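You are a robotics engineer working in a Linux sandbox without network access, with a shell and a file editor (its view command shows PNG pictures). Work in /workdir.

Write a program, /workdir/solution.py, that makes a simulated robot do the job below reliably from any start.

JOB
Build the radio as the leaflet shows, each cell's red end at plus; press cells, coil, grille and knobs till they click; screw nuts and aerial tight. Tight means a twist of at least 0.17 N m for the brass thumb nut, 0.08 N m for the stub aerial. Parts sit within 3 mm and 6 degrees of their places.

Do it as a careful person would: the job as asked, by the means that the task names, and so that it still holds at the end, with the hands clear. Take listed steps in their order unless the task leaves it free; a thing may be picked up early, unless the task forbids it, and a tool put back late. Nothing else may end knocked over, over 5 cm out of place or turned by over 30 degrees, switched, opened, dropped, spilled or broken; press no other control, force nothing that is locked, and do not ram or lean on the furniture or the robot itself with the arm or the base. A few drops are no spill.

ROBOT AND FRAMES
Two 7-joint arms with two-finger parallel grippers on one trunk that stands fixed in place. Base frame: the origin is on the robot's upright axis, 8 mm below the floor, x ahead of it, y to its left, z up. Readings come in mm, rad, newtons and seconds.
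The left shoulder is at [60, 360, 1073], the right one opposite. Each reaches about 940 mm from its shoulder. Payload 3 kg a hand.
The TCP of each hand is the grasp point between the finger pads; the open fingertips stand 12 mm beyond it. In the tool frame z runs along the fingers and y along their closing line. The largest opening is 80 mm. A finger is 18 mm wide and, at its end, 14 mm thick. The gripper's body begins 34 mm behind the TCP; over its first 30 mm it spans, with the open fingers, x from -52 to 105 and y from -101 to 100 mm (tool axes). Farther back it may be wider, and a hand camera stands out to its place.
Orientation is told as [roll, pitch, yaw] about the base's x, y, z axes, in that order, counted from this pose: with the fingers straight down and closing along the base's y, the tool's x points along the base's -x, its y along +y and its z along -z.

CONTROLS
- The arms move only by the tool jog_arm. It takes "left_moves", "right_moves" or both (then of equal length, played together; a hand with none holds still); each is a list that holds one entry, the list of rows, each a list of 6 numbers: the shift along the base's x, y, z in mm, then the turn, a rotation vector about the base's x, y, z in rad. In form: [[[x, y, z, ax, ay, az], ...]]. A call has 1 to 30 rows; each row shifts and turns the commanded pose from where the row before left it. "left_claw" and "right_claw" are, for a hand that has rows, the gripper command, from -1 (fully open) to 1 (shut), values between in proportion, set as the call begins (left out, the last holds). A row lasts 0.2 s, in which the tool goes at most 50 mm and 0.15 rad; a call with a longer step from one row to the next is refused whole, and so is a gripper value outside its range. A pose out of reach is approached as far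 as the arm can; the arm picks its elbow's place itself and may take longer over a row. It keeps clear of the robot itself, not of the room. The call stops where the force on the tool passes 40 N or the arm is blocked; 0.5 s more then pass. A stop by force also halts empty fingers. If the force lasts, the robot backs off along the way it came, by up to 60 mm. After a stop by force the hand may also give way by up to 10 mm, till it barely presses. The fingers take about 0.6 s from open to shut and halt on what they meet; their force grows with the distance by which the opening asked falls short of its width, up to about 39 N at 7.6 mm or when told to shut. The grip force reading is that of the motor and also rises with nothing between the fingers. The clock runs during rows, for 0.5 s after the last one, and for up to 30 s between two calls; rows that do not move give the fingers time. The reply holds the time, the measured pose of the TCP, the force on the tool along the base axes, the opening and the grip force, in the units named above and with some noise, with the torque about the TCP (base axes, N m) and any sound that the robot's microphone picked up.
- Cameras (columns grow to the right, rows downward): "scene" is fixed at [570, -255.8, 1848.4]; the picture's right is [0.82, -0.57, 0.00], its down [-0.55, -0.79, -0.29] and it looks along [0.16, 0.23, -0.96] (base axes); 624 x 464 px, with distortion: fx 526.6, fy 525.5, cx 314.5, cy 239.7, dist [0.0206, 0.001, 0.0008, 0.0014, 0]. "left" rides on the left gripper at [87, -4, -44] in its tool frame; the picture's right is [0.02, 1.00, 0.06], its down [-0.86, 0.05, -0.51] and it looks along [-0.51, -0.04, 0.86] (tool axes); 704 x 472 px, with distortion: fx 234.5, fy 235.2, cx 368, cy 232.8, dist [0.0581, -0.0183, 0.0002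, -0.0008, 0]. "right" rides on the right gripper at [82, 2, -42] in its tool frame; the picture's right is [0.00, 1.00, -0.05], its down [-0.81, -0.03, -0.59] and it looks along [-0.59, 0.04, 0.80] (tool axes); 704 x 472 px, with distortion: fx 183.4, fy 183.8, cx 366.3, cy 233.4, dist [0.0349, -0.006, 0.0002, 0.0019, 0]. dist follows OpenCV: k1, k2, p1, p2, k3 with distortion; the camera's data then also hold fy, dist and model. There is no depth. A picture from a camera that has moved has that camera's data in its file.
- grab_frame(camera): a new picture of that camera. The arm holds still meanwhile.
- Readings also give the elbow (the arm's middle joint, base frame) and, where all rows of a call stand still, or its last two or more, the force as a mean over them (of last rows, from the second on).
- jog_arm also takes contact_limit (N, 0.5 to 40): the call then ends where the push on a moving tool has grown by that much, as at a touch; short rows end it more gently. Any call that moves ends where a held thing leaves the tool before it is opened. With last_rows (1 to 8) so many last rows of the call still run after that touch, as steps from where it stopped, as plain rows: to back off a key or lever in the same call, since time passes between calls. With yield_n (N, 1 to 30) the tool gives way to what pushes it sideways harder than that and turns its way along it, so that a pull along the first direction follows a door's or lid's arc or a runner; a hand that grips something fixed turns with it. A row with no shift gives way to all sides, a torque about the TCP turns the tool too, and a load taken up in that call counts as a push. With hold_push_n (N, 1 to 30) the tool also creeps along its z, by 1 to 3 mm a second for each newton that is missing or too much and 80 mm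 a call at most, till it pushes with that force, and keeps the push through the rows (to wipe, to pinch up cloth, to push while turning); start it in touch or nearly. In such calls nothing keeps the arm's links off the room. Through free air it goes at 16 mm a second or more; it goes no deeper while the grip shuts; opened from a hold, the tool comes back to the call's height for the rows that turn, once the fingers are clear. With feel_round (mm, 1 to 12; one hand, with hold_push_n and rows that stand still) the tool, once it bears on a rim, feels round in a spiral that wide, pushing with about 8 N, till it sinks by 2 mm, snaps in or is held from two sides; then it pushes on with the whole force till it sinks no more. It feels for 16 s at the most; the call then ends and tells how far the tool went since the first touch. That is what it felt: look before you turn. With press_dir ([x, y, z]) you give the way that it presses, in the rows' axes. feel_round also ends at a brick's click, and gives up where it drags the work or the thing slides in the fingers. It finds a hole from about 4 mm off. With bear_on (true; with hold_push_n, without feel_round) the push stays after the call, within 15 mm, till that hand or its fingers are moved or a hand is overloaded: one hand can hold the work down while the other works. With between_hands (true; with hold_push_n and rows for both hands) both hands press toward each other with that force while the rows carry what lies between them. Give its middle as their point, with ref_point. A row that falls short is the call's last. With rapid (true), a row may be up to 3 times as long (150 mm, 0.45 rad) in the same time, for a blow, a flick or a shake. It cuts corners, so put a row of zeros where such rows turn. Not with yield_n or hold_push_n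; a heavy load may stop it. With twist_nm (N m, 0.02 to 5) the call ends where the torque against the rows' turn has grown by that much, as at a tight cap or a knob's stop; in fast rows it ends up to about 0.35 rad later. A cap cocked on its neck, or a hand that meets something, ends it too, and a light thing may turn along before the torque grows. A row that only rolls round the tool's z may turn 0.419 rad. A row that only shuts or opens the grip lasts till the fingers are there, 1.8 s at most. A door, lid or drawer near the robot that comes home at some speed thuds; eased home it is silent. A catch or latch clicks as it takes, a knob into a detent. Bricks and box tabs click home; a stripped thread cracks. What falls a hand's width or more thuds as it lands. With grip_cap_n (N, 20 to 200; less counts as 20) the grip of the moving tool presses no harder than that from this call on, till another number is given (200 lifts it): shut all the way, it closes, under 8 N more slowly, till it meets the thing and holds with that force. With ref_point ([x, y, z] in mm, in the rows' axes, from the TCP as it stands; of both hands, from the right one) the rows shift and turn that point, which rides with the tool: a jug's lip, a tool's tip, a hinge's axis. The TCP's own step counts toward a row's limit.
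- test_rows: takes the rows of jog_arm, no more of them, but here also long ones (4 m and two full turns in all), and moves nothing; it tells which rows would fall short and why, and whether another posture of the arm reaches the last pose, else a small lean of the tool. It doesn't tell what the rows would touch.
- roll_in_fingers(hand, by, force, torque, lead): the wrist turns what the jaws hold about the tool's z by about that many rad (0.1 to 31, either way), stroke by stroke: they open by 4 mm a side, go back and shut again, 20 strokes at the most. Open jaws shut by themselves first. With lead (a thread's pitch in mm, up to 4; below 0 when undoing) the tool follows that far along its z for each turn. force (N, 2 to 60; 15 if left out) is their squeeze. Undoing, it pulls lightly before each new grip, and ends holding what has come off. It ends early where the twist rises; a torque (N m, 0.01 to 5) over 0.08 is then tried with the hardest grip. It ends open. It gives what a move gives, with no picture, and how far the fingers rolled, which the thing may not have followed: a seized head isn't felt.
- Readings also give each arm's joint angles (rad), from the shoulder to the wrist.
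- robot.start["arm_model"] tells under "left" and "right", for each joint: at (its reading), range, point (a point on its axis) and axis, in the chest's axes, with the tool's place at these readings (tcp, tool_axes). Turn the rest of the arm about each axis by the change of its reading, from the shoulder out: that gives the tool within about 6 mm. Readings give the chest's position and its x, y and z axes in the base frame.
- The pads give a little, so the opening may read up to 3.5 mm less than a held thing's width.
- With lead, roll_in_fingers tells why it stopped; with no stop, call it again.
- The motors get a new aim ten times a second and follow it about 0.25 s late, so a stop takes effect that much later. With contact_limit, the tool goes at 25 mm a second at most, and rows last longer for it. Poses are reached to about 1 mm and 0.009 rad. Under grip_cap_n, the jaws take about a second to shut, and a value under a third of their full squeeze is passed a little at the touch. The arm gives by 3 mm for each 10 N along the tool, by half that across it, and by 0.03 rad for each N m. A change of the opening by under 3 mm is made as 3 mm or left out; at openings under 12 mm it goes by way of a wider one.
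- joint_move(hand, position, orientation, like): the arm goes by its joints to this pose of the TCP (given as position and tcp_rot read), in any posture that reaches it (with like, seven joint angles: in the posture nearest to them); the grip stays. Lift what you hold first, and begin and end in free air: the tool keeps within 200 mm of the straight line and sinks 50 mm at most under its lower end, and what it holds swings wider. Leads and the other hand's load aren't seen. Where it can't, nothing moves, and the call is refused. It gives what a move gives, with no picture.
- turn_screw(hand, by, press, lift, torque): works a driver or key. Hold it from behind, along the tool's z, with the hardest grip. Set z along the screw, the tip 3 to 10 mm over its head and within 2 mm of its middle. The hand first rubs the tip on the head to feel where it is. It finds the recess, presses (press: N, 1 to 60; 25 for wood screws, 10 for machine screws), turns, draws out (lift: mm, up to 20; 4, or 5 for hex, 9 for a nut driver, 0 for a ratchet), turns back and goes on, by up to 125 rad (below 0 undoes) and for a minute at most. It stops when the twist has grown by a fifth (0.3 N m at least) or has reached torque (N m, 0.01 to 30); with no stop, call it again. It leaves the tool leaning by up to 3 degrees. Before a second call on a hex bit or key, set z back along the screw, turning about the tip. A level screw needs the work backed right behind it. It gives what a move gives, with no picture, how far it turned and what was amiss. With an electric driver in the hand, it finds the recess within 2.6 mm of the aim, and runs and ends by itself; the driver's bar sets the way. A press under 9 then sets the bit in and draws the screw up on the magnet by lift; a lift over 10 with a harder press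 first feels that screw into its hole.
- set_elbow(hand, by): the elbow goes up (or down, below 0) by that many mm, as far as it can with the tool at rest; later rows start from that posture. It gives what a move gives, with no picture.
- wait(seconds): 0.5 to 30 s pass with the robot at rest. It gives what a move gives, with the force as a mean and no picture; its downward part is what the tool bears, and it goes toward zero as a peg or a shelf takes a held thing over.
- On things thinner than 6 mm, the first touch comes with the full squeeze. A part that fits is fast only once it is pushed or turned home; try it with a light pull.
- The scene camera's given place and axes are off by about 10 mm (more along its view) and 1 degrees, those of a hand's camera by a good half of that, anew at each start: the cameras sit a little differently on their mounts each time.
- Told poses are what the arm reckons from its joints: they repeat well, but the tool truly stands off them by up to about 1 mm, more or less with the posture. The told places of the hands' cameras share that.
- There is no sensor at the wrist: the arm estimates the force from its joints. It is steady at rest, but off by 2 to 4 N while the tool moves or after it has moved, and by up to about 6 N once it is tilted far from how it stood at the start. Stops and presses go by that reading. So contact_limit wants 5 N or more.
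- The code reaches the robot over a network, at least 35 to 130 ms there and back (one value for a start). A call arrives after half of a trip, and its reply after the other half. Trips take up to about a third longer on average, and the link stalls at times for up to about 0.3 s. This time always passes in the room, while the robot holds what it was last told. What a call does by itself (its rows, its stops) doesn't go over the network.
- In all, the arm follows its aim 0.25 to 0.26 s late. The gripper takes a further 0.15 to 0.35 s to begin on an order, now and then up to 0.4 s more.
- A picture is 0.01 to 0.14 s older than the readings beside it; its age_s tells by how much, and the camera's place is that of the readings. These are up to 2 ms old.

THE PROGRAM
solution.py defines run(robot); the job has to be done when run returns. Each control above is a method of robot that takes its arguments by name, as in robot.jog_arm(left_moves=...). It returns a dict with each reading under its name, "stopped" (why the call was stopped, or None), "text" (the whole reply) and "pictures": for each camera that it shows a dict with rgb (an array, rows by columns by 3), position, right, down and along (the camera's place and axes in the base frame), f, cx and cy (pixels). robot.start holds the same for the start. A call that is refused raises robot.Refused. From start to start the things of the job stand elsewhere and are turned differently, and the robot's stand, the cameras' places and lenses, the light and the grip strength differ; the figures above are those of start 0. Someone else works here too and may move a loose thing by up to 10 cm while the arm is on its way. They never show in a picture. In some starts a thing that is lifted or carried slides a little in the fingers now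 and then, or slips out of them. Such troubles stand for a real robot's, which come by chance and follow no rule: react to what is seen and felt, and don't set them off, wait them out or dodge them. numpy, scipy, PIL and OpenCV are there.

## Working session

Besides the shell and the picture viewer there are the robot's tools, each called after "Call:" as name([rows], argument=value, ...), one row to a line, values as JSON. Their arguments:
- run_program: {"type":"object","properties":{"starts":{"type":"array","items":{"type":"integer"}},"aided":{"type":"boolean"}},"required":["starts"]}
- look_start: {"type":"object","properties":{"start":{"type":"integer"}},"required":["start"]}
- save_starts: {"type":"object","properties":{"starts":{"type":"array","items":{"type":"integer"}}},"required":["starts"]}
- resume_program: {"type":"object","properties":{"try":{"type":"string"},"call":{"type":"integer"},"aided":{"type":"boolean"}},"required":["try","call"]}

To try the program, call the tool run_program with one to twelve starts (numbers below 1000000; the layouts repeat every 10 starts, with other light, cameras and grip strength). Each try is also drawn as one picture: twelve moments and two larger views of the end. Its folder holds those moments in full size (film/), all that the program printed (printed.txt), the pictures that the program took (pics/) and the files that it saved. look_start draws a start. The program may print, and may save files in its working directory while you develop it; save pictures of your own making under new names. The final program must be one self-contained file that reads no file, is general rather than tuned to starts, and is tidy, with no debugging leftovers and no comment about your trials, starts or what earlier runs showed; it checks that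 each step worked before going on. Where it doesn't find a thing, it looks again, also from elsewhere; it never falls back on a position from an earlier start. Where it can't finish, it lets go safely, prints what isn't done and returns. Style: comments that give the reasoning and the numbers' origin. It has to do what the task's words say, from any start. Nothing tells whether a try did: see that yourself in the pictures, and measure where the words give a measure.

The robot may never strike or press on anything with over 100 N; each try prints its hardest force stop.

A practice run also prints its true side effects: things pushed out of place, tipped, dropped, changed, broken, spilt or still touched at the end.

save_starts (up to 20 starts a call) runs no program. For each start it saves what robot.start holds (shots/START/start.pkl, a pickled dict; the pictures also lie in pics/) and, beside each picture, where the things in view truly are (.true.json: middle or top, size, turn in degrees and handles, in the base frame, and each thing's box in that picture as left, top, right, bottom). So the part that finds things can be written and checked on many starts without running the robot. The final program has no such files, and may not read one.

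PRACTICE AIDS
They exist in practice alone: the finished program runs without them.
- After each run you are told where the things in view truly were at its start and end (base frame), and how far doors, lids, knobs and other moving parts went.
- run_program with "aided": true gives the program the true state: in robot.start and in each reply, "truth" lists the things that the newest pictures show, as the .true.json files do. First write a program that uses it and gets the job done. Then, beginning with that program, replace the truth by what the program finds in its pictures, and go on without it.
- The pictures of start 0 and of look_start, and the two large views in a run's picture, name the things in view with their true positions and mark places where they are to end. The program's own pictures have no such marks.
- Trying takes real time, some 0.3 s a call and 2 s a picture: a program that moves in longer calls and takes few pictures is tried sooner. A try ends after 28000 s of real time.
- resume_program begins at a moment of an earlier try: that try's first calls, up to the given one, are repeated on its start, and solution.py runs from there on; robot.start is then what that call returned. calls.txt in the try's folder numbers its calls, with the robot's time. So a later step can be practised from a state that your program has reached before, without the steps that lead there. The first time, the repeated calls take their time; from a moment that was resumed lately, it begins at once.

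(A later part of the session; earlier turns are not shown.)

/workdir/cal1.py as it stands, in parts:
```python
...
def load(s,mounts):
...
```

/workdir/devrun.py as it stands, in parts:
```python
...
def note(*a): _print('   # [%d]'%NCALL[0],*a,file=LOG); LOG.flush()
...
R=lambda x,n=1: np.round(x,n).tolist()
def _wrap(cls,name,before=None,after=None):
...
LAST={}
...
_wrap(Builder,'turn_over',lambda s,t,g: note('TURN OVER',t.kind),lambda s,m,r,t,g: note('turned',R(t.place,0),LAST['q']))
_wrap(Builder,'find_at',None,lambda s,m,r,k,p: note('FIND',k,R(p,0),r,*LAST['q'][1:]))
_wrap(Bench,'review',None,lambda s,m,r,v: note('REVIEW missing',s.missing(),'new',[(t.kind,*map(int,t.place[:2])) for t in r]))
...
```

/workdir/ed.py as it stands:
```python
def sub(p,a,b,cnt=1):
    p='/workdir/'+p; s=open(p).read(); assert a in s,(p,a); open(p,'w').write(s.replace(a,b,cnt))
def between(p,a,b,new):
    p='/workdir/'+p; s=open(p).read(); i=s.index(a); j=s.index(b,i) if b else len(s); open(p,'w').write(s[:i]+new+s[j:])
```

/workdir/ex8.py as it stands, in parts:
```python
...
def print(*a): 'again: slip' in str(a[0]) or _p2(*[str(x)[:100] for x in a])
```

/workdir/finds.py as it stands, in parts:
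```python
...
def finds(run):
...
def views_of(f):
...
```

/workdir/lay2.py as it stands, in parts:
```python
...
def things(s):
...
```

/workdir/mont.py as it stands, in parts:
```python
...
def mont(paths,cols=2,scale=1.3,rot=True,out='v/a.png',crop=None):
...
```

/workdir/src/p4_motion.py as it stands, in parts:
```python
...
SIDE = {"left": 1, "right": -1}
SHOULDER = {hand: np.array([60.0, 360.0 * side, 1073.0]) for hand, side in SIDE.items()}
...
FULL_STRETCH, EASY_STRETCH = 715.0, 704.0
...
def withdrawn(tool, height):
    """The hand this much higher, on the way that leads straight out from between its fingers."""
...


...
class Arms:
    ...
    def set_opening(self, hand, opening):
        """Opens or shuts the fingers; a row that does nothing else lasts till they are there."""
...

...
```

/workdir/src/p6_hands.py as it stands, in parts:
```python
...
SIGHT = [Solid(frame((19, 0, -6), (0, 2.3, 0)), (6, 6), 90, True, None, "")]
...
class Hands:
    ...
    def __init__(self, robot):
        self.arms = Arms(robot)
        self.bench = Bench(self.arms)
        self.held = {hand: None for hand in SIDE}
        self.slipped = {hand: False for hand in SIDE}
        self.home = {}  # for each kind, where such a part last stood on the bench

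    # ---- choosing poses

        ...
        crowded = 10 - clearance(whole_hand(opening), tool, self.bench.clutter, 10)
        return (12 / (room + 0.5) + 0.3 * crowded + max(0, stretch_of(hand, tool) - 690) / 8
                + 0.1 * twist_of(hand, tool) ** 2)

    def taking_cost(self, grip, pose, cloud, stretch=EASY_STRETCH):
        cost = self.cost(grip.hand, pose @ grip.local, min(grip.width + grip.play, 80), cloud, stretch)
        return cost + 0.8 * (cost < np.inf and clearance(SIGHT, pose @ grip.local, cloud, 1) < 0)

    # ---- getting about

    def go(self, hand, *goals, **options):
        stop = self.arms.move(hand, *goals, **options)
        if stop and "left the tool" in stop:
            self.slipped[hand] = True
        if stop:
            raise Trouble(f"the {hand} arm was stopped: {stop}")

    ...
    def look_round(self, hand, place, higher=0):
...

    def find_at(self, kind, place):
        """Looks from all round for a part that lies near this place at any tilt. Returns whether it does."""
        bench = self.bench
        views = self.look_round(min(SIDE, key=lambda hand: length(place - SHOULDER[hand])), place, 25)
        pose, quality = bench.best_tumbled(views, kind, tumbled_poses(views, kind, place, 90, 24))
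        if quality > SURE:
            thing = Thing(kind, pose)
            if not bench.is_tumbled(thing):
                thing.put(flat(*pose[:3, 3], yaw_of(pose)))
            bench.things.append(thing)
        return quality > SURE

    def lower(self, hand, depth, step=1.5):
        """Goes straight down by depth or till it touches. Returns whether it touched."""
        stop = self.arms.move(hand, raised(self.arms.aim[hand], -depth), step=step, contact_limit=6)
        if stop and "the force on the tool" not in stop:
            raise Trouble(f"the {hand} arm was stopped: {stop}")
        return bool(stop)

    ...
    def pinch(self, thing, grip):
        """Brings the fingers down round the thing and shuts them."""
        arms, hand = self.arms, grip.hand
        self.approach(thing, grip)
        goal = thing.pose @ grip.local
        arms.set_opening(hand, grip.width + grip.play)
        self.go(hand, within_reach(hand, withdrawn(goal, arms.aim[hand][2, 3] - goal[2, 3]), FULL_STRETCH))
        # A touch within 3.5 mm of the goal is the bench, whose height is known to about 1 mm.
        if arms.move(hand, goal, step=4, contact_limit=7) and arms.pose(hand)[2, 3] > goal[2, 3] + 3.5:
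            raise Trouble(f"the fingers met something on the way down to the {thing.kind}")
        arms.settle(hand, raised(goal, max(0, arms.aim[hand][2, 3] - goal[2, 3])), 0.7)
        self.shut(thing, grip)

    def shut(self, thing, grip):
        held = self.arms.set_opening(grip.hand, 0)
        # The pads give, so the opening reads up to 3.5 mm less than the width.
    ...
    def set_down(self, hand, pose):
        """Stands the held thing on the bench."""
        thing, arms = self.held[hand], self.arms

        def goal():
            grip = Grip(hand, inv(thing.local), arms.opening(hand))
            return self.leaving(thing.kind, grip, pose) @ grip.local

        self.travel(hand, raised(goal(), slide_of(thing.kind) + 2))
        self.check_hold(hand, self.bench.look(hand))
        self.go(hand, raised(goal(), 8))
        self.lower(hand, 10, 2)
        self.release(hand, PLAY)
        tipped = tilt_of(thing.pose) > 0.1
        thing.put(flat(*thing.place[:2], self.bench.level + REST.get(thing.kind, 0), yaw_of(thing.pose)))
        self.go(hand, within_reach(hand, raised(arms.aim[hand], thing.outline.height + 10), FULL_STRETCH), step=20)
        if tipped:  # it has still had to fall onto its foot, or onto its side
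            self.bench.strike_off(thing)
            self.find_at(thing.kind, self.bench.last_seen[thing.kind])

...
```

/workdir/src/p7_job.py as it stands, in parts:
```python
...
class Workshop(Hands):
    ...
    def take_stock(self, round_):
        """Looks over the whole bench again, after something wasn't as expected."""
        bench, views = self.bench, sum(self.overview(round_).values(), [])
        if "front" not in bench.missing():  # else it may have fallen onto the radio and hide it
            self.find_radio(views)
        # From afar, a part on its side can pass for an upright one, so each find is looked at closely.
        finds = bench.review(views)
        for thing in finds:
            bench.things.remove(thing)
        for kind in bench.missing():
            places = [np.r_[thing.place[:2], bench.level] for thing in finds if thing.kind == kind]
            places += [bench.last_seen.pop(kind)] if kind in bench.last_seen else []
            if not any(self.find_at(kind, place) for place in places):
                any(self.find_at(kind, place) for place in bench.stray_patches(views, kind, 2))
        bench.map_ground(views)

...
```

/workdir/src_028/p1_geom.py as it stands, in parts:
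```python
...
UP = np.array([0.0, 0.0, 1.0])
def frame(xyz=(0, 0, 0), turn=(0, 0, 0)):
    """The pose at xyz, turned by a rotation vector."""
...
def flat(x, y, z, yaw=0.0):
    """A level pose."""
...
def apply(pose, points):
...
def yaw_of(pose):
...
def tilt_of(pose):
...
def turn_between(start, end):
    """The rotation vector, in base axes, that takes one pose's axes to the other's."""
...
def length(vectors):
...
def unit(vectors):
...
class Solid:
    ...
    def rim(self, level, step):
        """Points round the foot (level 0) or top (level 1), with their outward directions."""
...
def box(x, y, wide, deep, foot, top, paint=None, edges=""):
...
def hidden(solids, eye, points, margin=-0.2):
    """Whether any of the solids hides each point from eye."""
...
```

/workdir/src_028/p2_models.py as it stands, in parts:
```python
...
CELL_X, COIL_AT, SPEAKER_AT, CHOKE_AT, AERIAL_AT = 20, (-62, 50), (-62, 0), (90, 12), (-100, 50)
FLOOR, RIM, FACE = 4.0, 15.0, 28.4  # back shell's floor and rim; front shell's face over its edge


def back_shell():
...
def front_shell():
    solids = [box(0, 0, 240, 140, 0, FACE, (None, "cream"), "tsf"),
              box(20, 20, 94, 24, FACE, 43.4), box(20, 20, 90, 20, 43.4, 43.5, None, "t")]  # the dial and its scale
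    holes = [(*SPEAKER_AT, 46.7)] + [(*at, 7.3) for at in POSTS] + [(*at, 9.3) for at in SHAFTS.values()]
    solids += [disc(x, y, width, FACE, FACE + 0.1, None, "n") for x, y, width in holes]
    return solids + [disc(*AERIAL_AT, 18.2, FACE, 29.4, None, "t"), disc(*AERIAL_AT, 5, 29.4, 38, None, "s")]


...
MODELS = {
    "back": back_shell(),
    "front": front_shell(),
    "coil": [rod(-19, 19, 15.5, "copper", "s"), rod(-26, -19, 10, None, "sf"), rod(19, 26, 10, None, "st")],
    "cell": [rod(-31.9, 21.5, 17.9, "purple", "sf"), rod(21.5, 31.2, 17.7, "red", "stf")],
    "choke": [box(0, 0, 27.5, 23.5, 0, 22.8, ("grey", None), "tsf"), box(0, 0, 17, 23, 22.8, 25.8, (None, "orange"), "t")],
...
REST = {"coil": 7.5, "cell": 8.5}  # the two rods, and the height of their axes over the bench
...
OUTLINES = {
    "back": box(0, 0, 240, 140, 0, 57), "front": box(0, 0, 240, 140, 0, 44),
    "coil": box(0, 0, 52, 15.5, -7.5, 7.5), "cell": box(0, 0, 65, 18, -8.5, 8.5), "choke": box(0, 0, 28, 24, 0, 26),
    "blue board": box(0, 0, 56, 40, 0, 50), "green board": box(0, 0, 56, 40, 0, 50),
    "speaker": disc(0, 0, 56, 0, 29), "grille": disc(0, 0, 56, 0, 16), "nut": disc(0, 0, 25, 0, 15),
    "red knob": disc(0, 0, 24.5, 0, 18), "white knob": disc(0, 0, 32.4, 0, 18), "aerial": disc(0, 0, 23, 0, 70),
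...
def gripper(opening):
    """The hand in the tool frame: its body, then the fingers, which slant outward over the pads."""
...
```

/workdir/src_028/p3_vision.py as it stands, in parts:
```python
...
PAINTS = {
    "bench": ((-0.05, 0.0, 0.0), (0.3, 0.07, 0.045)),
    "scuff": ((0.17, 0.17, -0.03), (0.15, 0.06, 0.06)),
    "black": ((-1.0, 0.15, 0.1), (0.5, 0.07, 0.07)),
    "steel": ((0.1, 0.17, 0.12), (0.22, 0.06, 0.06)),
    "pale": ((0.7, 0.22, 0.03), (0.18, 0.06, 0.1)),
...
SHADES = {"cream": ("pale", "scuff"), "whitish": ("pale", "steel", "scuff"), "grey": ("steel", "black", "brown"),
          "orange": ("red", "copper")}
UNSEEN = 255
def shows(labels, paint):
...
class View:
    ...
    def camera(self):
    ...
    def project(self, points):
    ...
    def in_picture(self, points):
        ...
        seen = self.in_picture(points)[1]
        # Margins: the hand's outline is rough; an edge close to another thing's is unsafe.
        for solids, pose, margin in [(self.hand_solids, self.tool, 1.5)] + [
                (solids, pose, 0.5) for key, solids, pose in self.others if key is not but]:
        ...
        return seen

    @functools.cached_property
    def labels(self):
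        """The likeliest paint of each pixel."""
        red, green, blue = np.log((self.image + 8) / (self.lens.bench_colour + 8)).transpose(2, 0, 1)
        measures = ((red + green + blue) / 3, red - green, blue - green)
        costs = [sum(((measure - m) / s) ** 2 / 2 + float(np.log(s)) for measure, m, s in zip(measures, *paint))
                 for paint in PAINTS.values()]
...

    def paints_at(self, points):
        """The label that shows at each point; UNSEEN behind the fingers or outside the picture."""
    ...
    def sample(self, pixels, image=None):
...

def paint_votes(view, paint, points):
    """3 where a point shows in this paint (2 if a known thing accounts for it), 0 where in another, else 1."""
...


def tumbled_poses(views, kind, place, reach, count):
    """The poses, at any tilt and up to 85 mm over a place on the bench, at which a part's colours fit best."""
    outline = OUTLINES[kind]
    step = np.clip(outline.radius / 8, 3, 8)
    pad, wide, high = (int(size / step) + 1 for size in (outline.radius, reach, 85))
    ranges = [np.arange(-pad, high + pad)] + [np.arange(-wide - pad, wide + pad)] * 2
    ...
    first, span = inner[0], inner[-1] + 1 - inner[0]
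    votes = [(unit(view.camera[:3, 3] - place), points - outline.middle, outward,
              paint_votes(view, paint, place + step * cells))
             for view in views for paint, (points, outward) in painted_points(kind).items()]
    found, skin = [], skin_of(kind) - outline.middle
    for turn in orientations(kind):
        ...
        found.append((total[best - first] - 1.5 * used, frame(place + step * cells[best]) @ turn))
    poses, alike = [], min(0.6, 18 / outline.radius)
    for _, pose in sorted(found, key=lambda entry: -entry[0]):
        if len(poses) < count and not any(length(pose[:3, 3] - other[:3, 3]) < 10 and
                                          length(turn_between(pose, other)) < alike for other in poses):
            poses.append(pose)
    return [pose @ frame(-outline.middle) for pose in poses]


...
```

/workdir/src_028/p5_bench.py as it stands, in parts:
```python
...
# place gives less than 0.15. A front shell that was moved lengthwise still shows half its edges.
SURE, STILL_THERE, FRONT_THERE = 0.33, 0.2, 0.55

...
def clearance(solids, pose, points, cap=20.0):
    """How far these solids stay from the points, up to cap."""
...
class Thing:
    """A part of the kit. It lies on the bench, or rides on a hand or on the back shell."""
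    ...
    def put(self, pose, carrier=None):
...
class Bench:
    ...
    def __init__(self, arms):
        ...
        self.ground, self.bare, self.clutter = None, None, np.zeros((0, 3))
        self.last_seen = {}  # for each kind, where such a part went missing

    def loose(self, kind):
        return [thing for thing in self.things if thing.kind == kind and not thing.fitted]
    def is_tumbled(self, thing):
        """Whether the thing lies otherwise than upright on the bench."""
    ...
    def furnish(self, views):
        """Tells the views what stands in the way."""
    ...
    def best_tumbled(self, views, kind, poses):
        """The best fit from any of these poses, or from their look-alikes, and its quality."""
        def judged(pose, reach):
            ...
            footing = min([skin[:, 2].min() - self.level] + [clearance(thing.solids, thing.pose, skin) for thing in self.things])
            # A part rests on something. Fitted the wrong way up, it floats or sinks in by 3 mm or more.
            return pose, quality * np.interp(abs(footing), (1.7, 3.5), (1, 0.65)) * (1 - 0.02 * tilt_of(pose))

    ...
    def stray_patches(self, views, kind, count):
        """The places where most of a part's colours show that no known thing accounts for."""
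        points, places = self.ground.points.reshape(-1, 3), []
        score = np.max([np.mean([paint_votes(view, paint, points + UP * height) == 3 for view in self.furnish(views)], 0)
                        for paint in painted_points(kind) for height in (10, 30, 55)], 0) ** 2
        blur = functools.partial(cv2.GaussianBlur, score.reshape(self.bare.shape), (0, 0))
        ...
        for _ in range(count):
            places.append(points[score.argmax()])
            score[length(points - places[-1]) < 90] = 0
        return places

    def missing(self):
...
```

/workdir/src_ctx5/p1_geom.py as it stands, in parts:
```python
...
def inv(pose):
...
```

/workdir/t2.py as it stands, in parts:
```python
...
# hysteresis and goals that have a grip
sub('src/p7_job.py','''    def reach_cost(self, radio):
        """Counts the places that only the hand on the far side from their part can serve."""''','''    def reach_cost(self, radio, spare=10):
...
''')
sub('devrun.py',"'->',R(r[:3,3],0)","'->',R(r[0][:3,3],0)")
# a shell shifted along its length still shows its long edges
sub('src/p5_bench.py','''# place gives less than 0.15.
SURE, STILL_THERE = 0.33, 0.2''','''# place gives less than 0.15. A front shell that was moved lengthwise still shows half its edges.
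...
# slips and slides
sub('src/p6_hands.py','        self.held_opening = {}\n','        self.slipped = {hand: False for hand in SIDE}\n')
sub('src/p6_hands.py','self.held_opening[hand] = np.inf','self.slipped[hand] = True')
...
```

```bash
cd /workdir && cat > find2.py <<'E'
# find2.py RUN N : pictures, labels/votes and candidates of a FIND
from finds import *; from mont import mont
f=[f for f in finds(sys.argv[1]) if f['n']==int(sys.argv[2])][0]; views,b=views_of(f); kind=f['kind']
P=tumbled_poses(views,kind,f['place'],90,24)
print([(*np.round(apply(p,OUTLINES[kind].middle)).astype(int).tolist(),round(tilt_of(p),1)) for p in P])
ims=[];ls=[]
col=np.array([(90,120,70),(120,160,190),(0,0,0),(160,160,160),(255,255,255),(30,50,90),(255,0,0),(0,200,0),(0,200,230),(0,100,220),(0,0,255),(200,0,160)],np.uint8)
for v in views:
    im=cv2.imread(v.path); c=v.project(np.array([f['place']+[0,0,30]]))[0].astype(int)
    x0=int(np.clip(c[0]-200,0,304)); y0=int(np.clip(c[1]-150,0,172))
    ims.append(cv2.rotate(im[y0:y0+300,x0:x0+400],cv2.ROTATE_180)); ls.append(cv2.rotate(col[v.labels][y0:y0+300,x0:x0+400],cv2.ROTATE_180))
mont(ims+ls,4,1,rot=False)
E
python3 find2.py 029_start1202 882; grep "FIND white" runs/029_*/log.txt | cut -c1-150
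```

```text
[(701, -24, 761, 0.4), (635, -57, 791, 2.7), (698, -30, 767, 0.0), (698, -21, 767, 0.4), (698, -33, 767, 0.4), (596, -48, 770, 0.4), (635, -60, 791, 2.7), (644, -90, 749, 0.4), (629, -51, 785, 2.7), (704, -36, 746, 3.1), (629, -66, 785, 2.7), (632, -60, 788, 2.7), (599, -48, 770, 0.4), (695, -39, 758, 2.4), (635, -60, 785, 2.7), (638, -84, 785, 0.8), (638, -51, 770, 2.4), (644, -84, 758, 0.8), (704, -21, 752, 0.8), (647, -105, 752, 0.8), (632, -63, 779, 2.0), (635, -63, 785, 2.4), (704, -57, 755, 0.8), (632, -63, 788, 2.0)]
runs/029_start1200/log.txt:   # [922] FIND white knob [653.0, -176.0, 738.0] True 0.85 at [653.0, -176.1, 738.0] tilt 0.03
runs/029_start1202/log.txt:   # [169] FIND white knob [699.0, 156.0, 737.0] True 0.86 at [699.3, 156.2, 737.1] tilt 0.01
runs/029_start1202/log.txt:   # [867] FIND white knob [930.0, 279.0, 737.0] False 0.34 at [927.3, 277.0, 748.8] tilt 2.15
runs/029_start1202/log.txt:   # [882] FIND white knob [629.0, -42.0, 737.0] True 0.64 at [624.2, -66.5, 796.2] tilt 1.52
```

View /workdir/v/a.png

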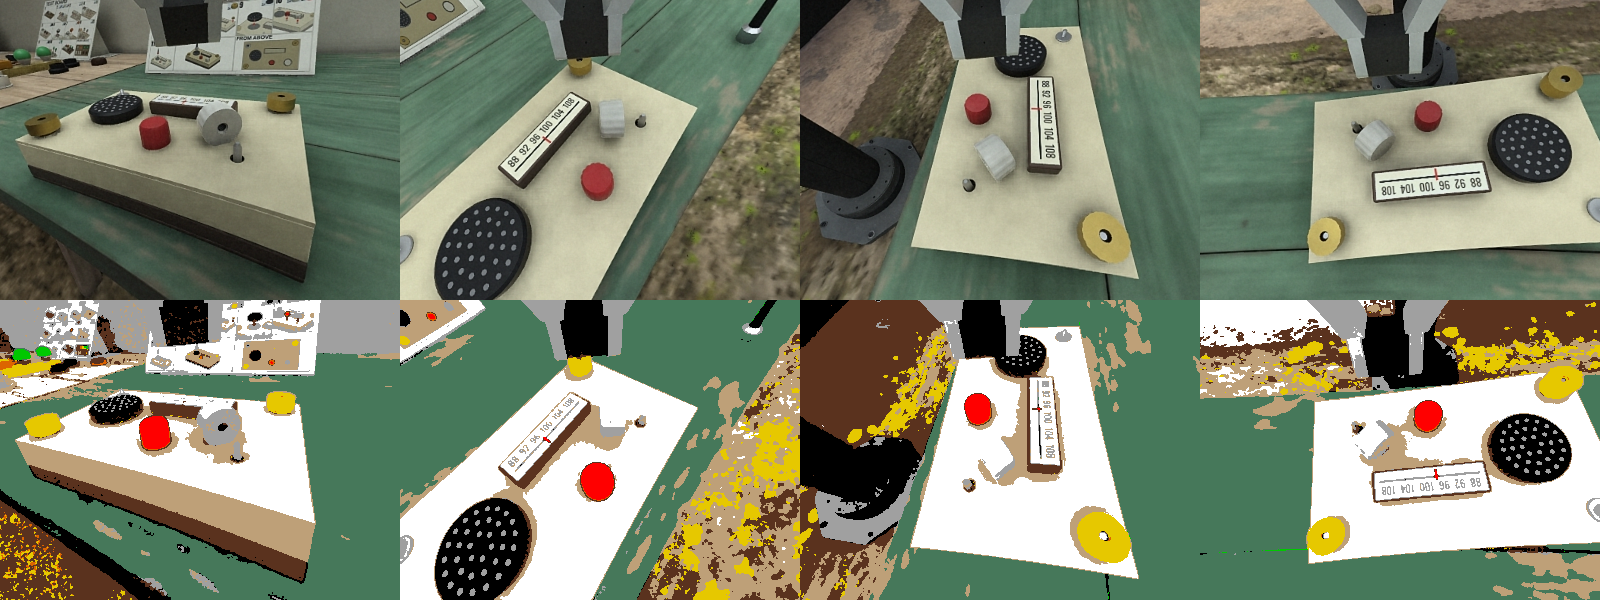

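```bash
cd /workdir && cp -r src src_ctx7 && python3 - <<'E'
from ed import *
sub('src/p3_vision.py','''    @functools.cached_property
    def labels(self):
        """The likeliest paint of each pixel."""
        red, green, blue = np.log((self.image + 8) / (self.lens.bench_colour + 8)).transpose(2, 0, 1)
        measures = ((red + green + blue) / 3, red - green, blue - green)
        costs''','''    def measures(self):
        """Brightness, red less green and blue less green of each pixel, as in PAINTS."""
        red, green, blue = np.log((self.image + 8) / (self.lens.bench_colour + 8)).transpose(2, 0, 1)
        return (red + green + blue) / 3, red - green, blue - green

    @functools.cached_property
    def labels(self):
        """The likeliest paint of each pixel."""
        measures = self.measures()
        costs''')
between('src/p3_vision.py','def paint_votes','def tumbled_poses','''def accounted_for(view):
    """Marks the pixels that show a known thing in its own colour."""
    covers = collections.defaultdict(lambda: np.zeros(view.labels.shape, np.uint8))
    for _, solids, pose in view.others:
        for solid in solids:
            corners = apply(pose @ solid.pose, np.vstack([solid.rim(level, 6)[0] for level in (0, 1)]))
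            pixels, seen = view.in_picture(corners)
            for paint in set(solid.paint) - {None} or {"drab"} if seen.any() else ():
                cv2.fillConvexPoly(covers[paint], cv2.convexHull(np.round(pixels).astype(np.int32)), 1)
    known, tint = np.zeros(view.labels.shape, bool), view.measures()[2]
    for paint, cover in covers.items():
        cover = (cover > 0) & shows(view.labels, paint)
        if paint == "cream" and cover.any():  # white goes by the same name, but is bluer by about 0.15
            cover &= tint < np.median(tint[cover]) + 0.08
        known |= cover
    return cv2.dilate(known.astype(np.uint8), np.ones((3, 3), np.uint8))


def paint_votes(view, kind, points):
    """For each paint of a part: 3 where a point shows in it (2 if on a known thing), 0 in another, 1 if hidden."""
    labels, known = view.paints_at(points), view.sample(view.project(points), accounted_for(view))
    for _, solids, pose in view.others:
        if solids is MODELS["front"]:  # nothing else hides much
            labels[hidden(solids[:1], apply(inv(pose), view.camera[:3, 3]), apply(inv(pose), points), -3)] = UNSEEN
    return {paint: np.where(shows(labels, paint), 3 - known, labels == UNSEEN).astype(np.int16)
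            for paint in painted_points(kind)}


''')
sub('src/p3_vision.py','''    votes = [(unit(view.camera[:3, 3] - place), points - outline.middle, outward,
              paint_votes(view, paint, place + step * cells))
             for view in views for paint, (points, outward) in painted_points(kind).items()]
''','''    votes = [(unit(view.camera[:3, 3] - place), points - outline.middle, outward, vote) for view in views
             for (points, outward), vote in zip(painted_points(kind).values(),
                                                paint_votes(view, kind, place + step * cells))]
''')
sub('src/p3_vision.py','''    return {paint: np.where(shows(labels, paint), 3 - known, labels == UNSEEN).astype(np.int16)
            for paint in painted_points(kind)}''','''    return np.array([np.where(shows(labels, paint), 3 - known, labels == UNSEEN) for paint in painted_points(kind)],
                    np.int16)''')
sub('src/p3_vision.py','''"orange": ("red", "copper")}''','''"orange": ("red", "copper"), "drab": ("pale", "steel", "black", "brown")}''')
sub('src/p3_vision.py','''at any tilt and up to 85 mm over a place on the bench, at which''','''at any tilt, on the bench near a place or on the radio, at which''')
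sub('src/p3_vision.py','(outline.radius, reach, 85))','(outline.radius, reach, 75 + outline.height / 2))')
sub('src/p5_bench.py','''        score = np.max([np.mean([paint_votes(view, paint, points + UP * height) == 3 for view in self.furnish(views)], 0)
                        for paint in painted_points(kind) for height in (10, 30, 55)], 0) ** 2''','''        score = np.max([np.mean([paint_votes(view, kind, points + UP * height) == 3 for view in self.furnish(views)], 0)
                        for height in (10, 30, 55, 60 + OUTLINES[kind].height / 2)], (0, 1)) ** 2''')
sub('src/p5_bench.py','''            # A part rests on something. Fitted the wrong way up, it floats or sinks in by 3 mm or more.
            return pose, quality * np.interp(abs(footing), (1.7, 3.5), (1, 0.65)) * (1 - 0.02 * tilt_of(pose))''','''            # A part rests on something. Fitted the wrong way up, it floats or sinks in by 3 mm or more;
            # no hollow that the models leave out is deeper than 7 mm.
            likely = np.interp(footing, (-10, -7, -3.5, -1.7, 1.7, 3.5), (0, 0.65, 0.65, 1, 1, 0.65))
            return pose, quality * likely * (1 - 0.02 * tilt_of(pose))''')
E
cat > find1.py <<'E'
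from finds import *; import time,pickle
from multiprocessing import Pool
J=int(os.environ.get('J',0))
def one(f):
    views,b=views_of(f); t0=time.time(); kind=f['kind']; place=f['place']+(J>0)*np.r_[np.random.default_rng(J+f['n']).uniform(-8,8,2),0]
    P=tumbled_poses(views,kind,place,90,24); pose,q=b.best_tumbled(views,kind,P)
    o=OLD.get((f['run'],f['n'])); hit=None
    if o and o[1]>SURE:
        M=OUTLINES[kind].middle; ax=0 if kind in REST else 2
        hit=[i for i,p in enumerate(P) if length(apply(p,M)-apply(o[0],M))<8 and abs(p[:3,ax]@o[0][:3,ax])>.9]
    return f,pose,q,time.time()-t0,hit
OLD=pickle.load(open('find_base.pkl','rb'))
if __name__=='__main__':
    F=[]
    for d in sorted(glob.glob('runs/0[2-9][0-9]_*')):
        r=d.split('/')[-1]
        if r[:3]<'024' or not os.path.exists(d+'/log.txt') or not glob.glob(d+'/pics/*.png'): continue
        if len(sys.argv)>2 and not any(a in r for a in sys.argv[2:]): continue
        ff=finds(r); F+=[f for f in ff if f['ok']]+[f for f in ff if not f['ok']][:4]
    with Pool(2) as p: R=p.map(one,F,1)
    for f,pose,q,t,hit in R:
        o=OLD.get((f['run'],f['n']),(frame(f['at']),f['q']*f['ok']))
        if (q>SURE)!=(o[1]>SURE) or q>SURE and length(pose[:3,3]-o[0][:3,3])>2.5 or .25<q<.45 or hit is not None and (not hit or hit[0]>10):
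            print(f['run'],f['n'],f['kind'],'old %.2f'%o[1],np.round(o[0][:3,3]),'new %.2f'%q,np.round(pose[:3,3]),'tilt %.2f'%tilt_of(pose),hit)
    print(len(R),'found',sum(r[2]>SURE for r in R),'time max %.1f'%max(r[3] for r in R))
    if sys.argv[1]=='save': pickle.dump({**OLD,**{(f['run'],f['n']):(pose,q) for f,pose,q,t,_ in R}},open('find_base.pkl','wb'))
E
OMP_NUM_THREADS=1 timeout 570 python3 -u find1.py no
```

```text
026_start1108 613 choke old 0.51 [729. -71. 757.] new 0.45 [717. -73. 747.] tilt 1.65 []
027_start1108 864 choke old 0.54 [729. -72. 757.] new 0.44 [717. -74. 747.] tilt 1.64 []
029_start1200 483 green board old 0.72 [678. -14. 773.] new 0.72 [678. -14. 773.] tilt 0.21 [16]
029_start1200 1002 aerial old 0.34 [672.  47. 756.] new 0.41 [ 735. -132.  752.] tilt 1.74 [8, 13]
029_start1202 1106 aerial old 0.25 [1044.   31.  750.] new 0.25 [1044.   31.  750.] tilt 1.19 None
029_start1202 988 aerial old 0.29 [657.  71. 742.] new 0.64 [661.  18. 796.] tilt 0.00 None
029_start1207 180 coil old 0.37 [ 742. -312.  740.] new 0.37 [ 742. -312.  740.] tilt 0.11 [0]
029_start1208 628 front old 0.61 [705.   5. 762.] new 0.61 [705.   5. 762.] tilt 0.05 []
029_start1209 375 front old 0.56 [761. -11. 759.] new 0.56 [761. -11. 759.] tilt 0.33 []
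029_start1209 637 grille old 0.43 [734. 145. 780.] new 0.43 [734. 145. 780.] tilt 0.02 [2, 6, 7, 10, 11, 15, 18, 23]
68 found 57 time max 15.3
```

```bash
cd /workdir && python3 - <<'E'
from ed import *
sub('find2.py',"col[v.labels][y0","(col[v.labels]//(1+2*accounted_for(v)[...,None]))[y0")
E
python3 find2.py 029_start1202 882; cp v/a.png v/b.png; python3 find2.py 026_start1108 613; python3 -c "
import cv2,numpy as np
cv2.imwrite('v/a.png',np.vstack([cv2.imread('v/b.png')[300:],cv2.imread('v/a.png')]))"; grep "#" runs/026_start1108/log.txt | grep -A8 "\[613\] FIND" | cut -c1-140
```

```text
[(626, -60, 785, 2.4), (635, -57, 782, 2.7), (623, -57, 785, 2.7), (632, -63, 788, 2.7), (632, -51, 782, 2.7), (632, -54, 782, 2.4), (626, -60, 788, 2.4), (620, -57, 785, 3.1), (623, -57, 785, 2.4), (629, -60, 788, 2.0), (629, -60, 803, 0.4), (623, -63, 803, 0.4), (623, -63, 803, 0.4), (635, -96, 788, 0.4), (626, -57, 788, 2.0), (629, -99, 785, 0.0), (635, -87, 785, 0.4), (626, -69, 803, 1.2), (656, -81, 782, 0.8), (644, -84, 791, 0.8), (641, -96, 785, 0.4), (632, -96, 785, 0.8), (626, -60, 788, 2.0), (635, -51, 788, 2.0)]
[(722, -69, 754, 2.7), (719, -78, 757, 2.4), (722, -66, 748, 2.4), (722, -72, 757, 2.4), (758, -57, 739, 3.1), (725, -66, 754, 2.4), (752, -57, 742, 2.4), (752, -60, 742, 2.4), (761, -60, 742, 2.0), (725, -75, 757, 2.4), (722, -63, 745, 2.4), (758, -57, 742, 2.4), (725, -75, 751, 2.4), (761, -57, 742, 2.4), (722, -69, 751, 2.4), (725, -72, 754, 2.4), (722, -69, 751, 2.4), (752, -66, 745, 2.4), (725, -78, 751, 2.4), (722, -75, 754, 2.0), (749, -63, 742, 2.0), (761, -69, 742, 2.4), (725, -78, 757, 2.4), (728, -75, 757, 2.4)]
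   # [613] FIND choke [728.0, -72.0, 727.0] True 0.8 at [728.9, -71.1, 757.3] tilt 3.09
   # [626] FIND speaker [575.0, -190.0, 727.0] True 0.73 at [571.0, -195.9, 755.5] tilt 3.13
   # [640] FIND red knob [570.0, 44.0, 727.0] True 0.8 at [568.8, 44.0, 744.2] tilt 3.12
   # [653] FIND white knob [520.0, 42.0, 727.0] True 0.83 at [521.0, 40.9, 744.6] tilt 3.12
   # [653] STEP choke cpu 28
   # [653] SHIFT choke [729.0, -71.0, 757.0]
   # [653] take choke right [729.0, -71.0, 757.0] lean -0.03 3.1 [7.0, 0.1, 3.0]
   # [659] refit choke [0.1, 0.1, -0.8] 0.75 at [729.1, -71.0, 756.6] tilt 3.1
   # [662] refit choke [-0.3, -0.3, 0.6] 0.57 at [728.8, -71.3, 757.1] tilt 3.09
```

View /workdir/v/a.png

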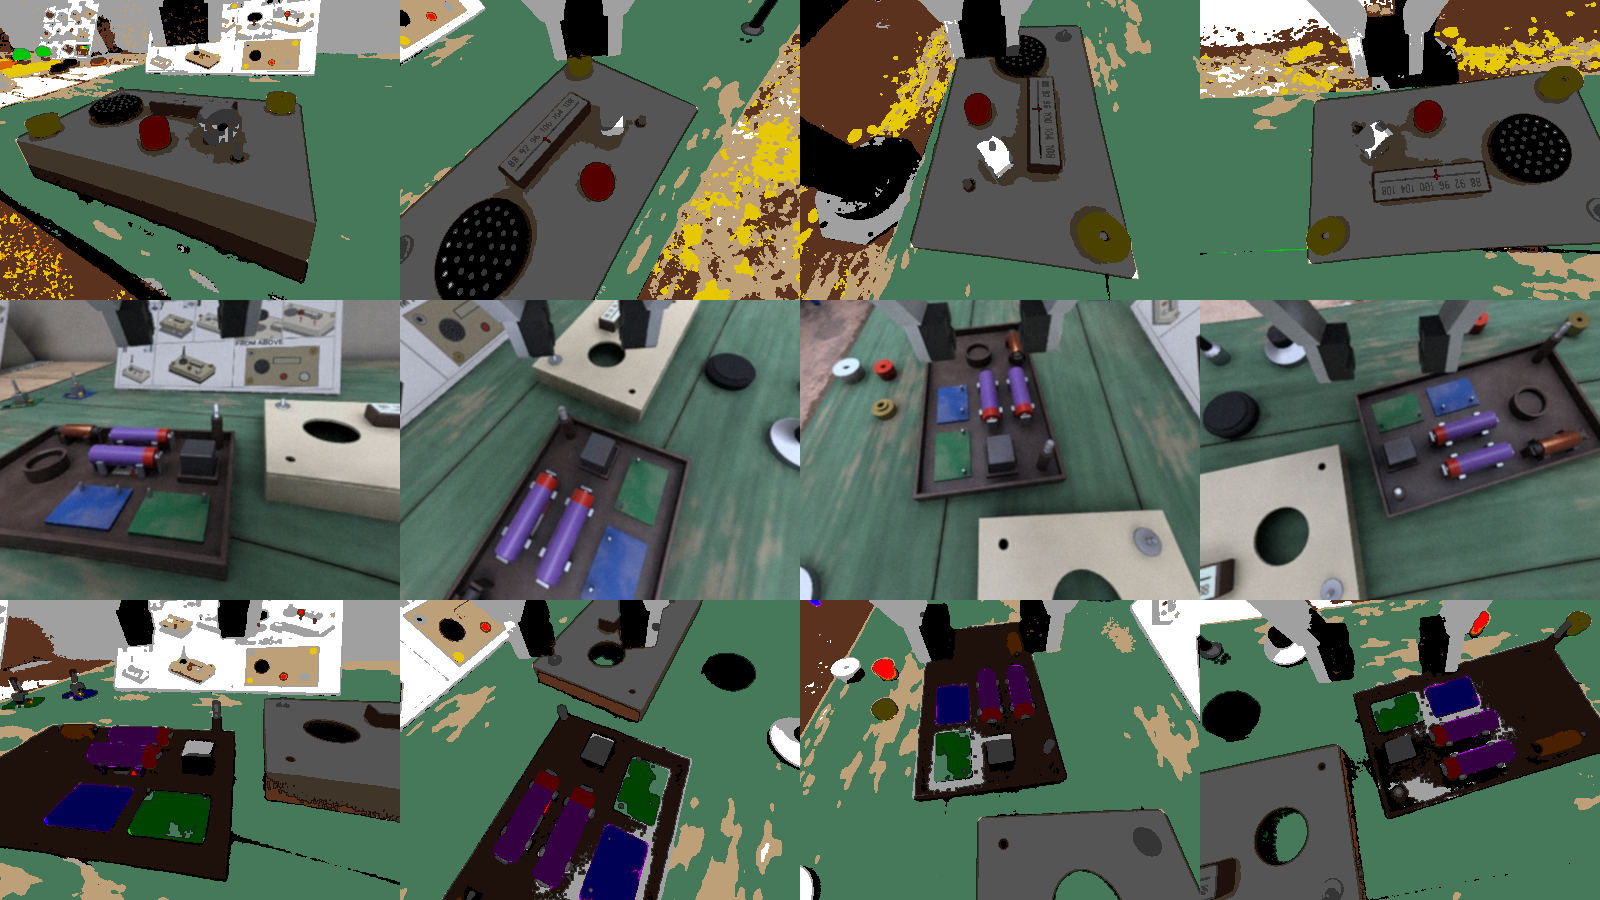

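```bash
cd /workdir && python3 - <<'E'
from ed import *
sub('src/p3_vision.py','''            for paint in set(solid.paint) - {None} or {"drab"} if seen.any() else ():
''','''            paints = {"drab"} if solid is DIAL else set(solid.paint) - {None}
            for paint in paints if seen.any() else ():
''')
sub('src/p2_models.py','''              box(20, 20, 94, 24, FACE, 43.4), box(20, 20, 90, 20, 43.4, 43.5, None, "t")]  # the dial and its scale
''','''              DIAL, box(20, 20, 90, 20, 43.4, 43.5, None, "t")]  # the dial's scale
''')
sub('src/p2_models.py','''front shell's face over its edge
''','''front shell's face over its edge
DIAL = box(20, 20, 94, 24, FACE, 43.4)
''')
sub('src/p3_vision.py','''        if len(poses) < count and not any(length(pose[:3, 3] - other[:3, 3]) < 10 and
                                          length(turn_between(pose, other)) < alike for other in poses):
            poses.append(pose)
''','''        # Most parts come to rest on foot, side or head, so some of each of these poses are always tried.
        tilt = round(tilt_of(pose) / np.pi, 2)
        wanted = len(poses) < count or tilts[tilt] < {0: 4, 0.5: 8, 1: 4}.get(tilt, 0)
        if wanted and not any(length(pose[:3, 3] - other[:3, 3]) < 10 and length(turn_between(pose, other)) < alike
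                              for other in poses):
            poses.append(pose)
            tilts[tilt] += 1
''')
sub('src/p3_vision.py','''    poses, alike = [], min(0.6, 18 / outline.radius)
''','''    poses, tilts, alike = [], collections.Counter(), min(0.6, 18 / outline.radius)
''')
E
OMP_NUM_THREADS=1 timeout 578 python3 -u find1.py no
```

```text
026_start1108 613 choke old 0.51 [729. -71. 757.] new 0.50 [718. -73. 745.] tilt 1.53 [12, 16, 19, 23, 24, 25, 26, 27]
028_start1204 370 green board old 0.18 [674. 221. 742.] new 0.44 [677. 233. 732.] tilt 0.02 None
029_start1200 483 green board old 0.72 [678. -14. 773.] new 0.72 [678. -14. 773.] tilt 0.21 []
029_start1200 1002 aerial old 0.34 [672.  47. 756.] new 0.41 [ 735. -132.  752.] tilt 1.74 [8, 13]
029_start1202 882 white knob old 0.00 [646. -62. 770.] new 0.61 [624. -66. 796.] tilt 1.52 None
029_start1202 1106 aerial old 0.25 [1044.   31.  750.] new 0.25 [1044.   31.  750.] tilt 1.19 None
029_start1202 988 aerial old 0.29 [657.  71. 742.] new 0.64 [661.  18. 796.] tilt 0.00 None
029_start1206 253 green board old 0.22 [640. -78. 765.] new 0.72 [643. -92. 744.] tilt 0.01 None
029_start1206 279 green board old 0.13 [ 647. -114.  776.] new 0.69 [642. -92. 744.] tilt 0.02 None
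029_start1207 180 coil old 0.37 [ 742. -312.  740.] new 0.37 [ 742. -312.  740.] tilt 0.11 [0]
029_start1208 628 front old 0.61 [705.   5. 762.] new 0.61 [705.   5. 762.] tilt 0.05 []
029_start1209 375 front old 0.56 [761. -11. 759.] new 0.56 [761. -11. 759.] tilt 0.33 [20]
029_start1209 637 grille old 0.43 [734. 145. 780.] new 0.43 [734. 145. 780.] tilt 0.02 [0, 2, 3, 4, 7, 8, 9, 10, 12, 16]
68 found 61 time max 15.1
```

```bash
cd /workdir && python3 - <<'E'
from ed import *
between('src/p6_hands.py','    def find_at(','    def lower(','''    def inspect(self, kind, place):
        """Looks from all round for a part near this place, at any tilt. Returns its pose and the fit's quality."""
        hand = min(SIDE, key=lambda hand: length(place - SHOULDER[hand]))
        views = self.look_round(hand, place, max(25, OUTLINES[kind].height - 20))  # it may stand on the radio
        return self.bench.best_tumbled(views, kind, tumbled_poses(views, kind, place, 90, 24))

    def find_at(self, kind, places):
        """Looks for a missing part at one place after the other, until there is no doubt."""
        bench, thing, best = self.bench, None, SURE
        for place in places:
            pose, quality = self.inspect(kind, place)
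            if quality > best:
                thing, best = Thing(kind, pose), quality
            if best > BEYOND_DOUBT:
                break
        if thing:
            if not bench.is_tumbled(thing):
                thing.put(flat(*thing.place, yaw_of(thing.pose)))
            bench.things.append(thing)
            bench.searched[kind].clear()

''')
sub('src/p6_hands.py','self.find_at(thing.kind, self.bench.last_seen[thing.kind])','self.find_at(thing.kind, [self.bench.last_seen[thing.kind]])')
sub('src/p5_bench.py','SURE, STILL_THERE, FRONT_THERE = 0.33, 0.2, 0.55','SURE, BEYOND_DOUBT, STILL_THERE, FRONT_THERE = 0.33, 0.45, 0.2, 0.55')
sub('src/p5_bench.py','''where such a part went missing
''','''where such a part went missing
        self.searched = collections.defaultdict(list)  # and where else it has been looked for since
''')
sub('src/p5_bench.py','''        """The places where most of a part's colours show that no known thing accounts for."""
        points, places = self.ground.points.reshape(-1, 3), []
''','''        """Yields new places where most of a part's colours show that no known thing accounts for."""
        points = self.ground.points.reshape(-1, 3)
''')
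sub('src/p5_bench.py','''            places.append(points[score.argmax()])
            score[length(points - places[-1]) < 90] = 0
        return places
''','''            for place in self.searched[kind]:
                score[length(points - place) < 70] = -1
            self.searched[kind].append(points[score.argmax()])
            yield self.searched[kind][-1]
''')
sub('src/p7_job.py','''            places += [bench.last_seen.pop(kind)] if kind in bench.last_seen else []
            if not any(self.find_at(kind, place) for place in places):
                any(self.find_at(kind, place) for place in bench.stray_patches(views, kind, 2))
''','''            places += [bench.last_seen[kind]] if kind in bench.last_seen else []
            self.find_at(kind, itertools.chain(places, bench.stray_patches(views, kind, 2)))
''')
sub('devrun.py',"""_wrap(Builder,'find_at',None,lambda s,m,r,k,p: note('FIND',k,R(p,0),r,*LAST['q'][1:]))""",
"""_wrap(Builder,'inspect',None,lambda s,m,r,k,p: note('FIND',k,R(p,0),bool(r[1]>SURE),round(r[1],2),'at',R(r[0][:3,3]),'tilt',R(tilt_of(r[0]),2)))""")

# ---- grips
sub('src/p6_hands.py','''        self.home = {}  # for each kind, where such a part last stood on the bench
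''','''        self.home = {}  # for each kind, where such a part last stood on the bench
        self.misses = []  # poses in which the fingers got no hold
''')
between('src/p6_hands.py','    def taking_cost(','    # ---- getting about','''    def taking_cost(self, grip, pose, cloud, stretch=EASY_STRETCH):
        """The same for a grip, which also needs a free way in, and is the better for a free view."""
        tool, opening = pose @ grip.local, min(grip.width + grip.play, 80)
        cost = self.cost(grip.hand, tool, opening, cloud, stretch)
        if cost == np.inf or tool[2, 2] > -0.99 and any(
                clearance(gripper(round(opening)), withdrawn(tool, height), cloud, 1) < 0 for height in (12, 24, 36)):
            return np.inf
        missed = sum(length(tool[:3, 3] - miss[:3, 3]) < 8 and length(turn_between(tool, miss)) < 0.35
                     for miss in self.misses)
        return cost + 0.8 * (clearance(SIGHT, tool, cloud, 1) < 0) + 4 * missed

''')
sub('src/p6_hands.py','''        goal = thing.pose @ grip.local
        arms.set_opening(hand, grip.width + grip.play)
''','''        goal = thing.pose @ grip.local
        self.misses.append(goal)
        arms.set_opening(hand, grip.width + grip.play)
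''')
sub('src/p6_hands.py','''        self.shut(thing, grip)

    def shut''','''        self.shut(thing, grip)
        self.misses.pop()

    def shut''')
E
cat tum2.py; sed -n 1,58p src/p1_geom.py
```

```text
from eng import *; import eng,pickle,sys,time
C=pickle.load(open('tumcache.pkl','rb')) if os.path.exists('tumcache.pkl') else {}
for run in ('021_start2','021_start4','021_start6'):
    D=pickle.load(open(f'runs/{run}/drops.pkl','rb')); S=pickle.load(open(sorted(glob.glob(f'runs/{run}/snap*'))[0],'rb'))
    for kind,place,ns,truth in D:
        V=runviews(run,ns); views=[V[n] for n in ns]
        if (run,kind) not in C: C[run,kind]=best_tumbled(views,kind,tumbled_poses(views,kind,place,90,24)); pickle.dump(C,open('tumcache.pkl','wb'))
        pose,q=C[run,kind]
        if q<.33: continue
        B=Builder(eng._FakeRobot()); b=B.bench; b.level=S['level']; b.clutter=S['clutter']; b.bare=S['bare']; b.ground=Ground([],*WORK_AREA,b.level,5)
        t=Thing(kind,pose); b.things=views[0].things+[t]; t0=time.time(); G=B.handling_grips(t); t1=time.time()
        if not G: print(run[-1],kind,'NO GRIP',round(tilt_of(pose),2)); continue
        g=G[0]; p=B.resting_place(t,g,list(SIDE),[]); L=B.leaving(kind,g,np.eye(4)); drop=g.play
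        print(run[-1],kind,'tilt %.2f n %d'%(tilt_of(pose),len(G)),g.hand,g.width,'lean %.2f slope %.2f local %.2f resid %.2f play %.1f'%(lean_of(pose@g.local),(pose@g.local)[2,1],lean_of(g.local),tilt_of(L),drop),p is not None and np.round(p[:2,3]),'t %.1f %.1f'%(t1-t0,time.time()-t1))
import collections
import contextlib
import functools
import itertools
import re

import cv2
import numpy as np
from numpy.linalg import inv
from scipy.spatial.transform import Rotation

# ---------------------------------------------------------------- frames
# Lengths are in mm, angles in rad, forces in N. A pose is a 4 x 4 matrix.

UP = np.array([0.0, 0.0, 1.0])


def frame(xyz=(0, 0, 0), turn=(0, 0, 0)):
    """The pose at xyz, turned by a rotation vector."""
    pose = np.eye(4)
    pose[:3, :3] = cv2.Rodrigues(np.array(turn, float))[0]
    pose[:3, 3] = xyz
    return pose


def flat(x, y, z, yaw=0.0):
    """A level pose."""
    return frame((x, y, z), (0, 0, yaw))


def apply(pose, points):
    return np.asarray(points, float) @ pose[:3, :3].T + pose[:3, 3]


def raised(pose, height):
    return frame((0, 0, height)) @ pose


def yaw_of(pose):
    return float(np.arctan2(pose[1, 0], pose[0, 0]))


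def tilt_of(pose):
    return float(np.arccos(np.clip(pose[2, 2], -1, 1)))


def turn_between(start, end):
    """The rotation vector, in base axes, that takes one pose's axes to the other's."""
    return Rotation.from_matrix(end[:3, :3] @ start[:3, :3].T).as_rotvec()


def wrap(angle, period=2 * np.pi):
    return (angle + period / 2) % period - period / 2


def length(vectors):
    return np.linalg.norm(vectors, axis=-1)
```

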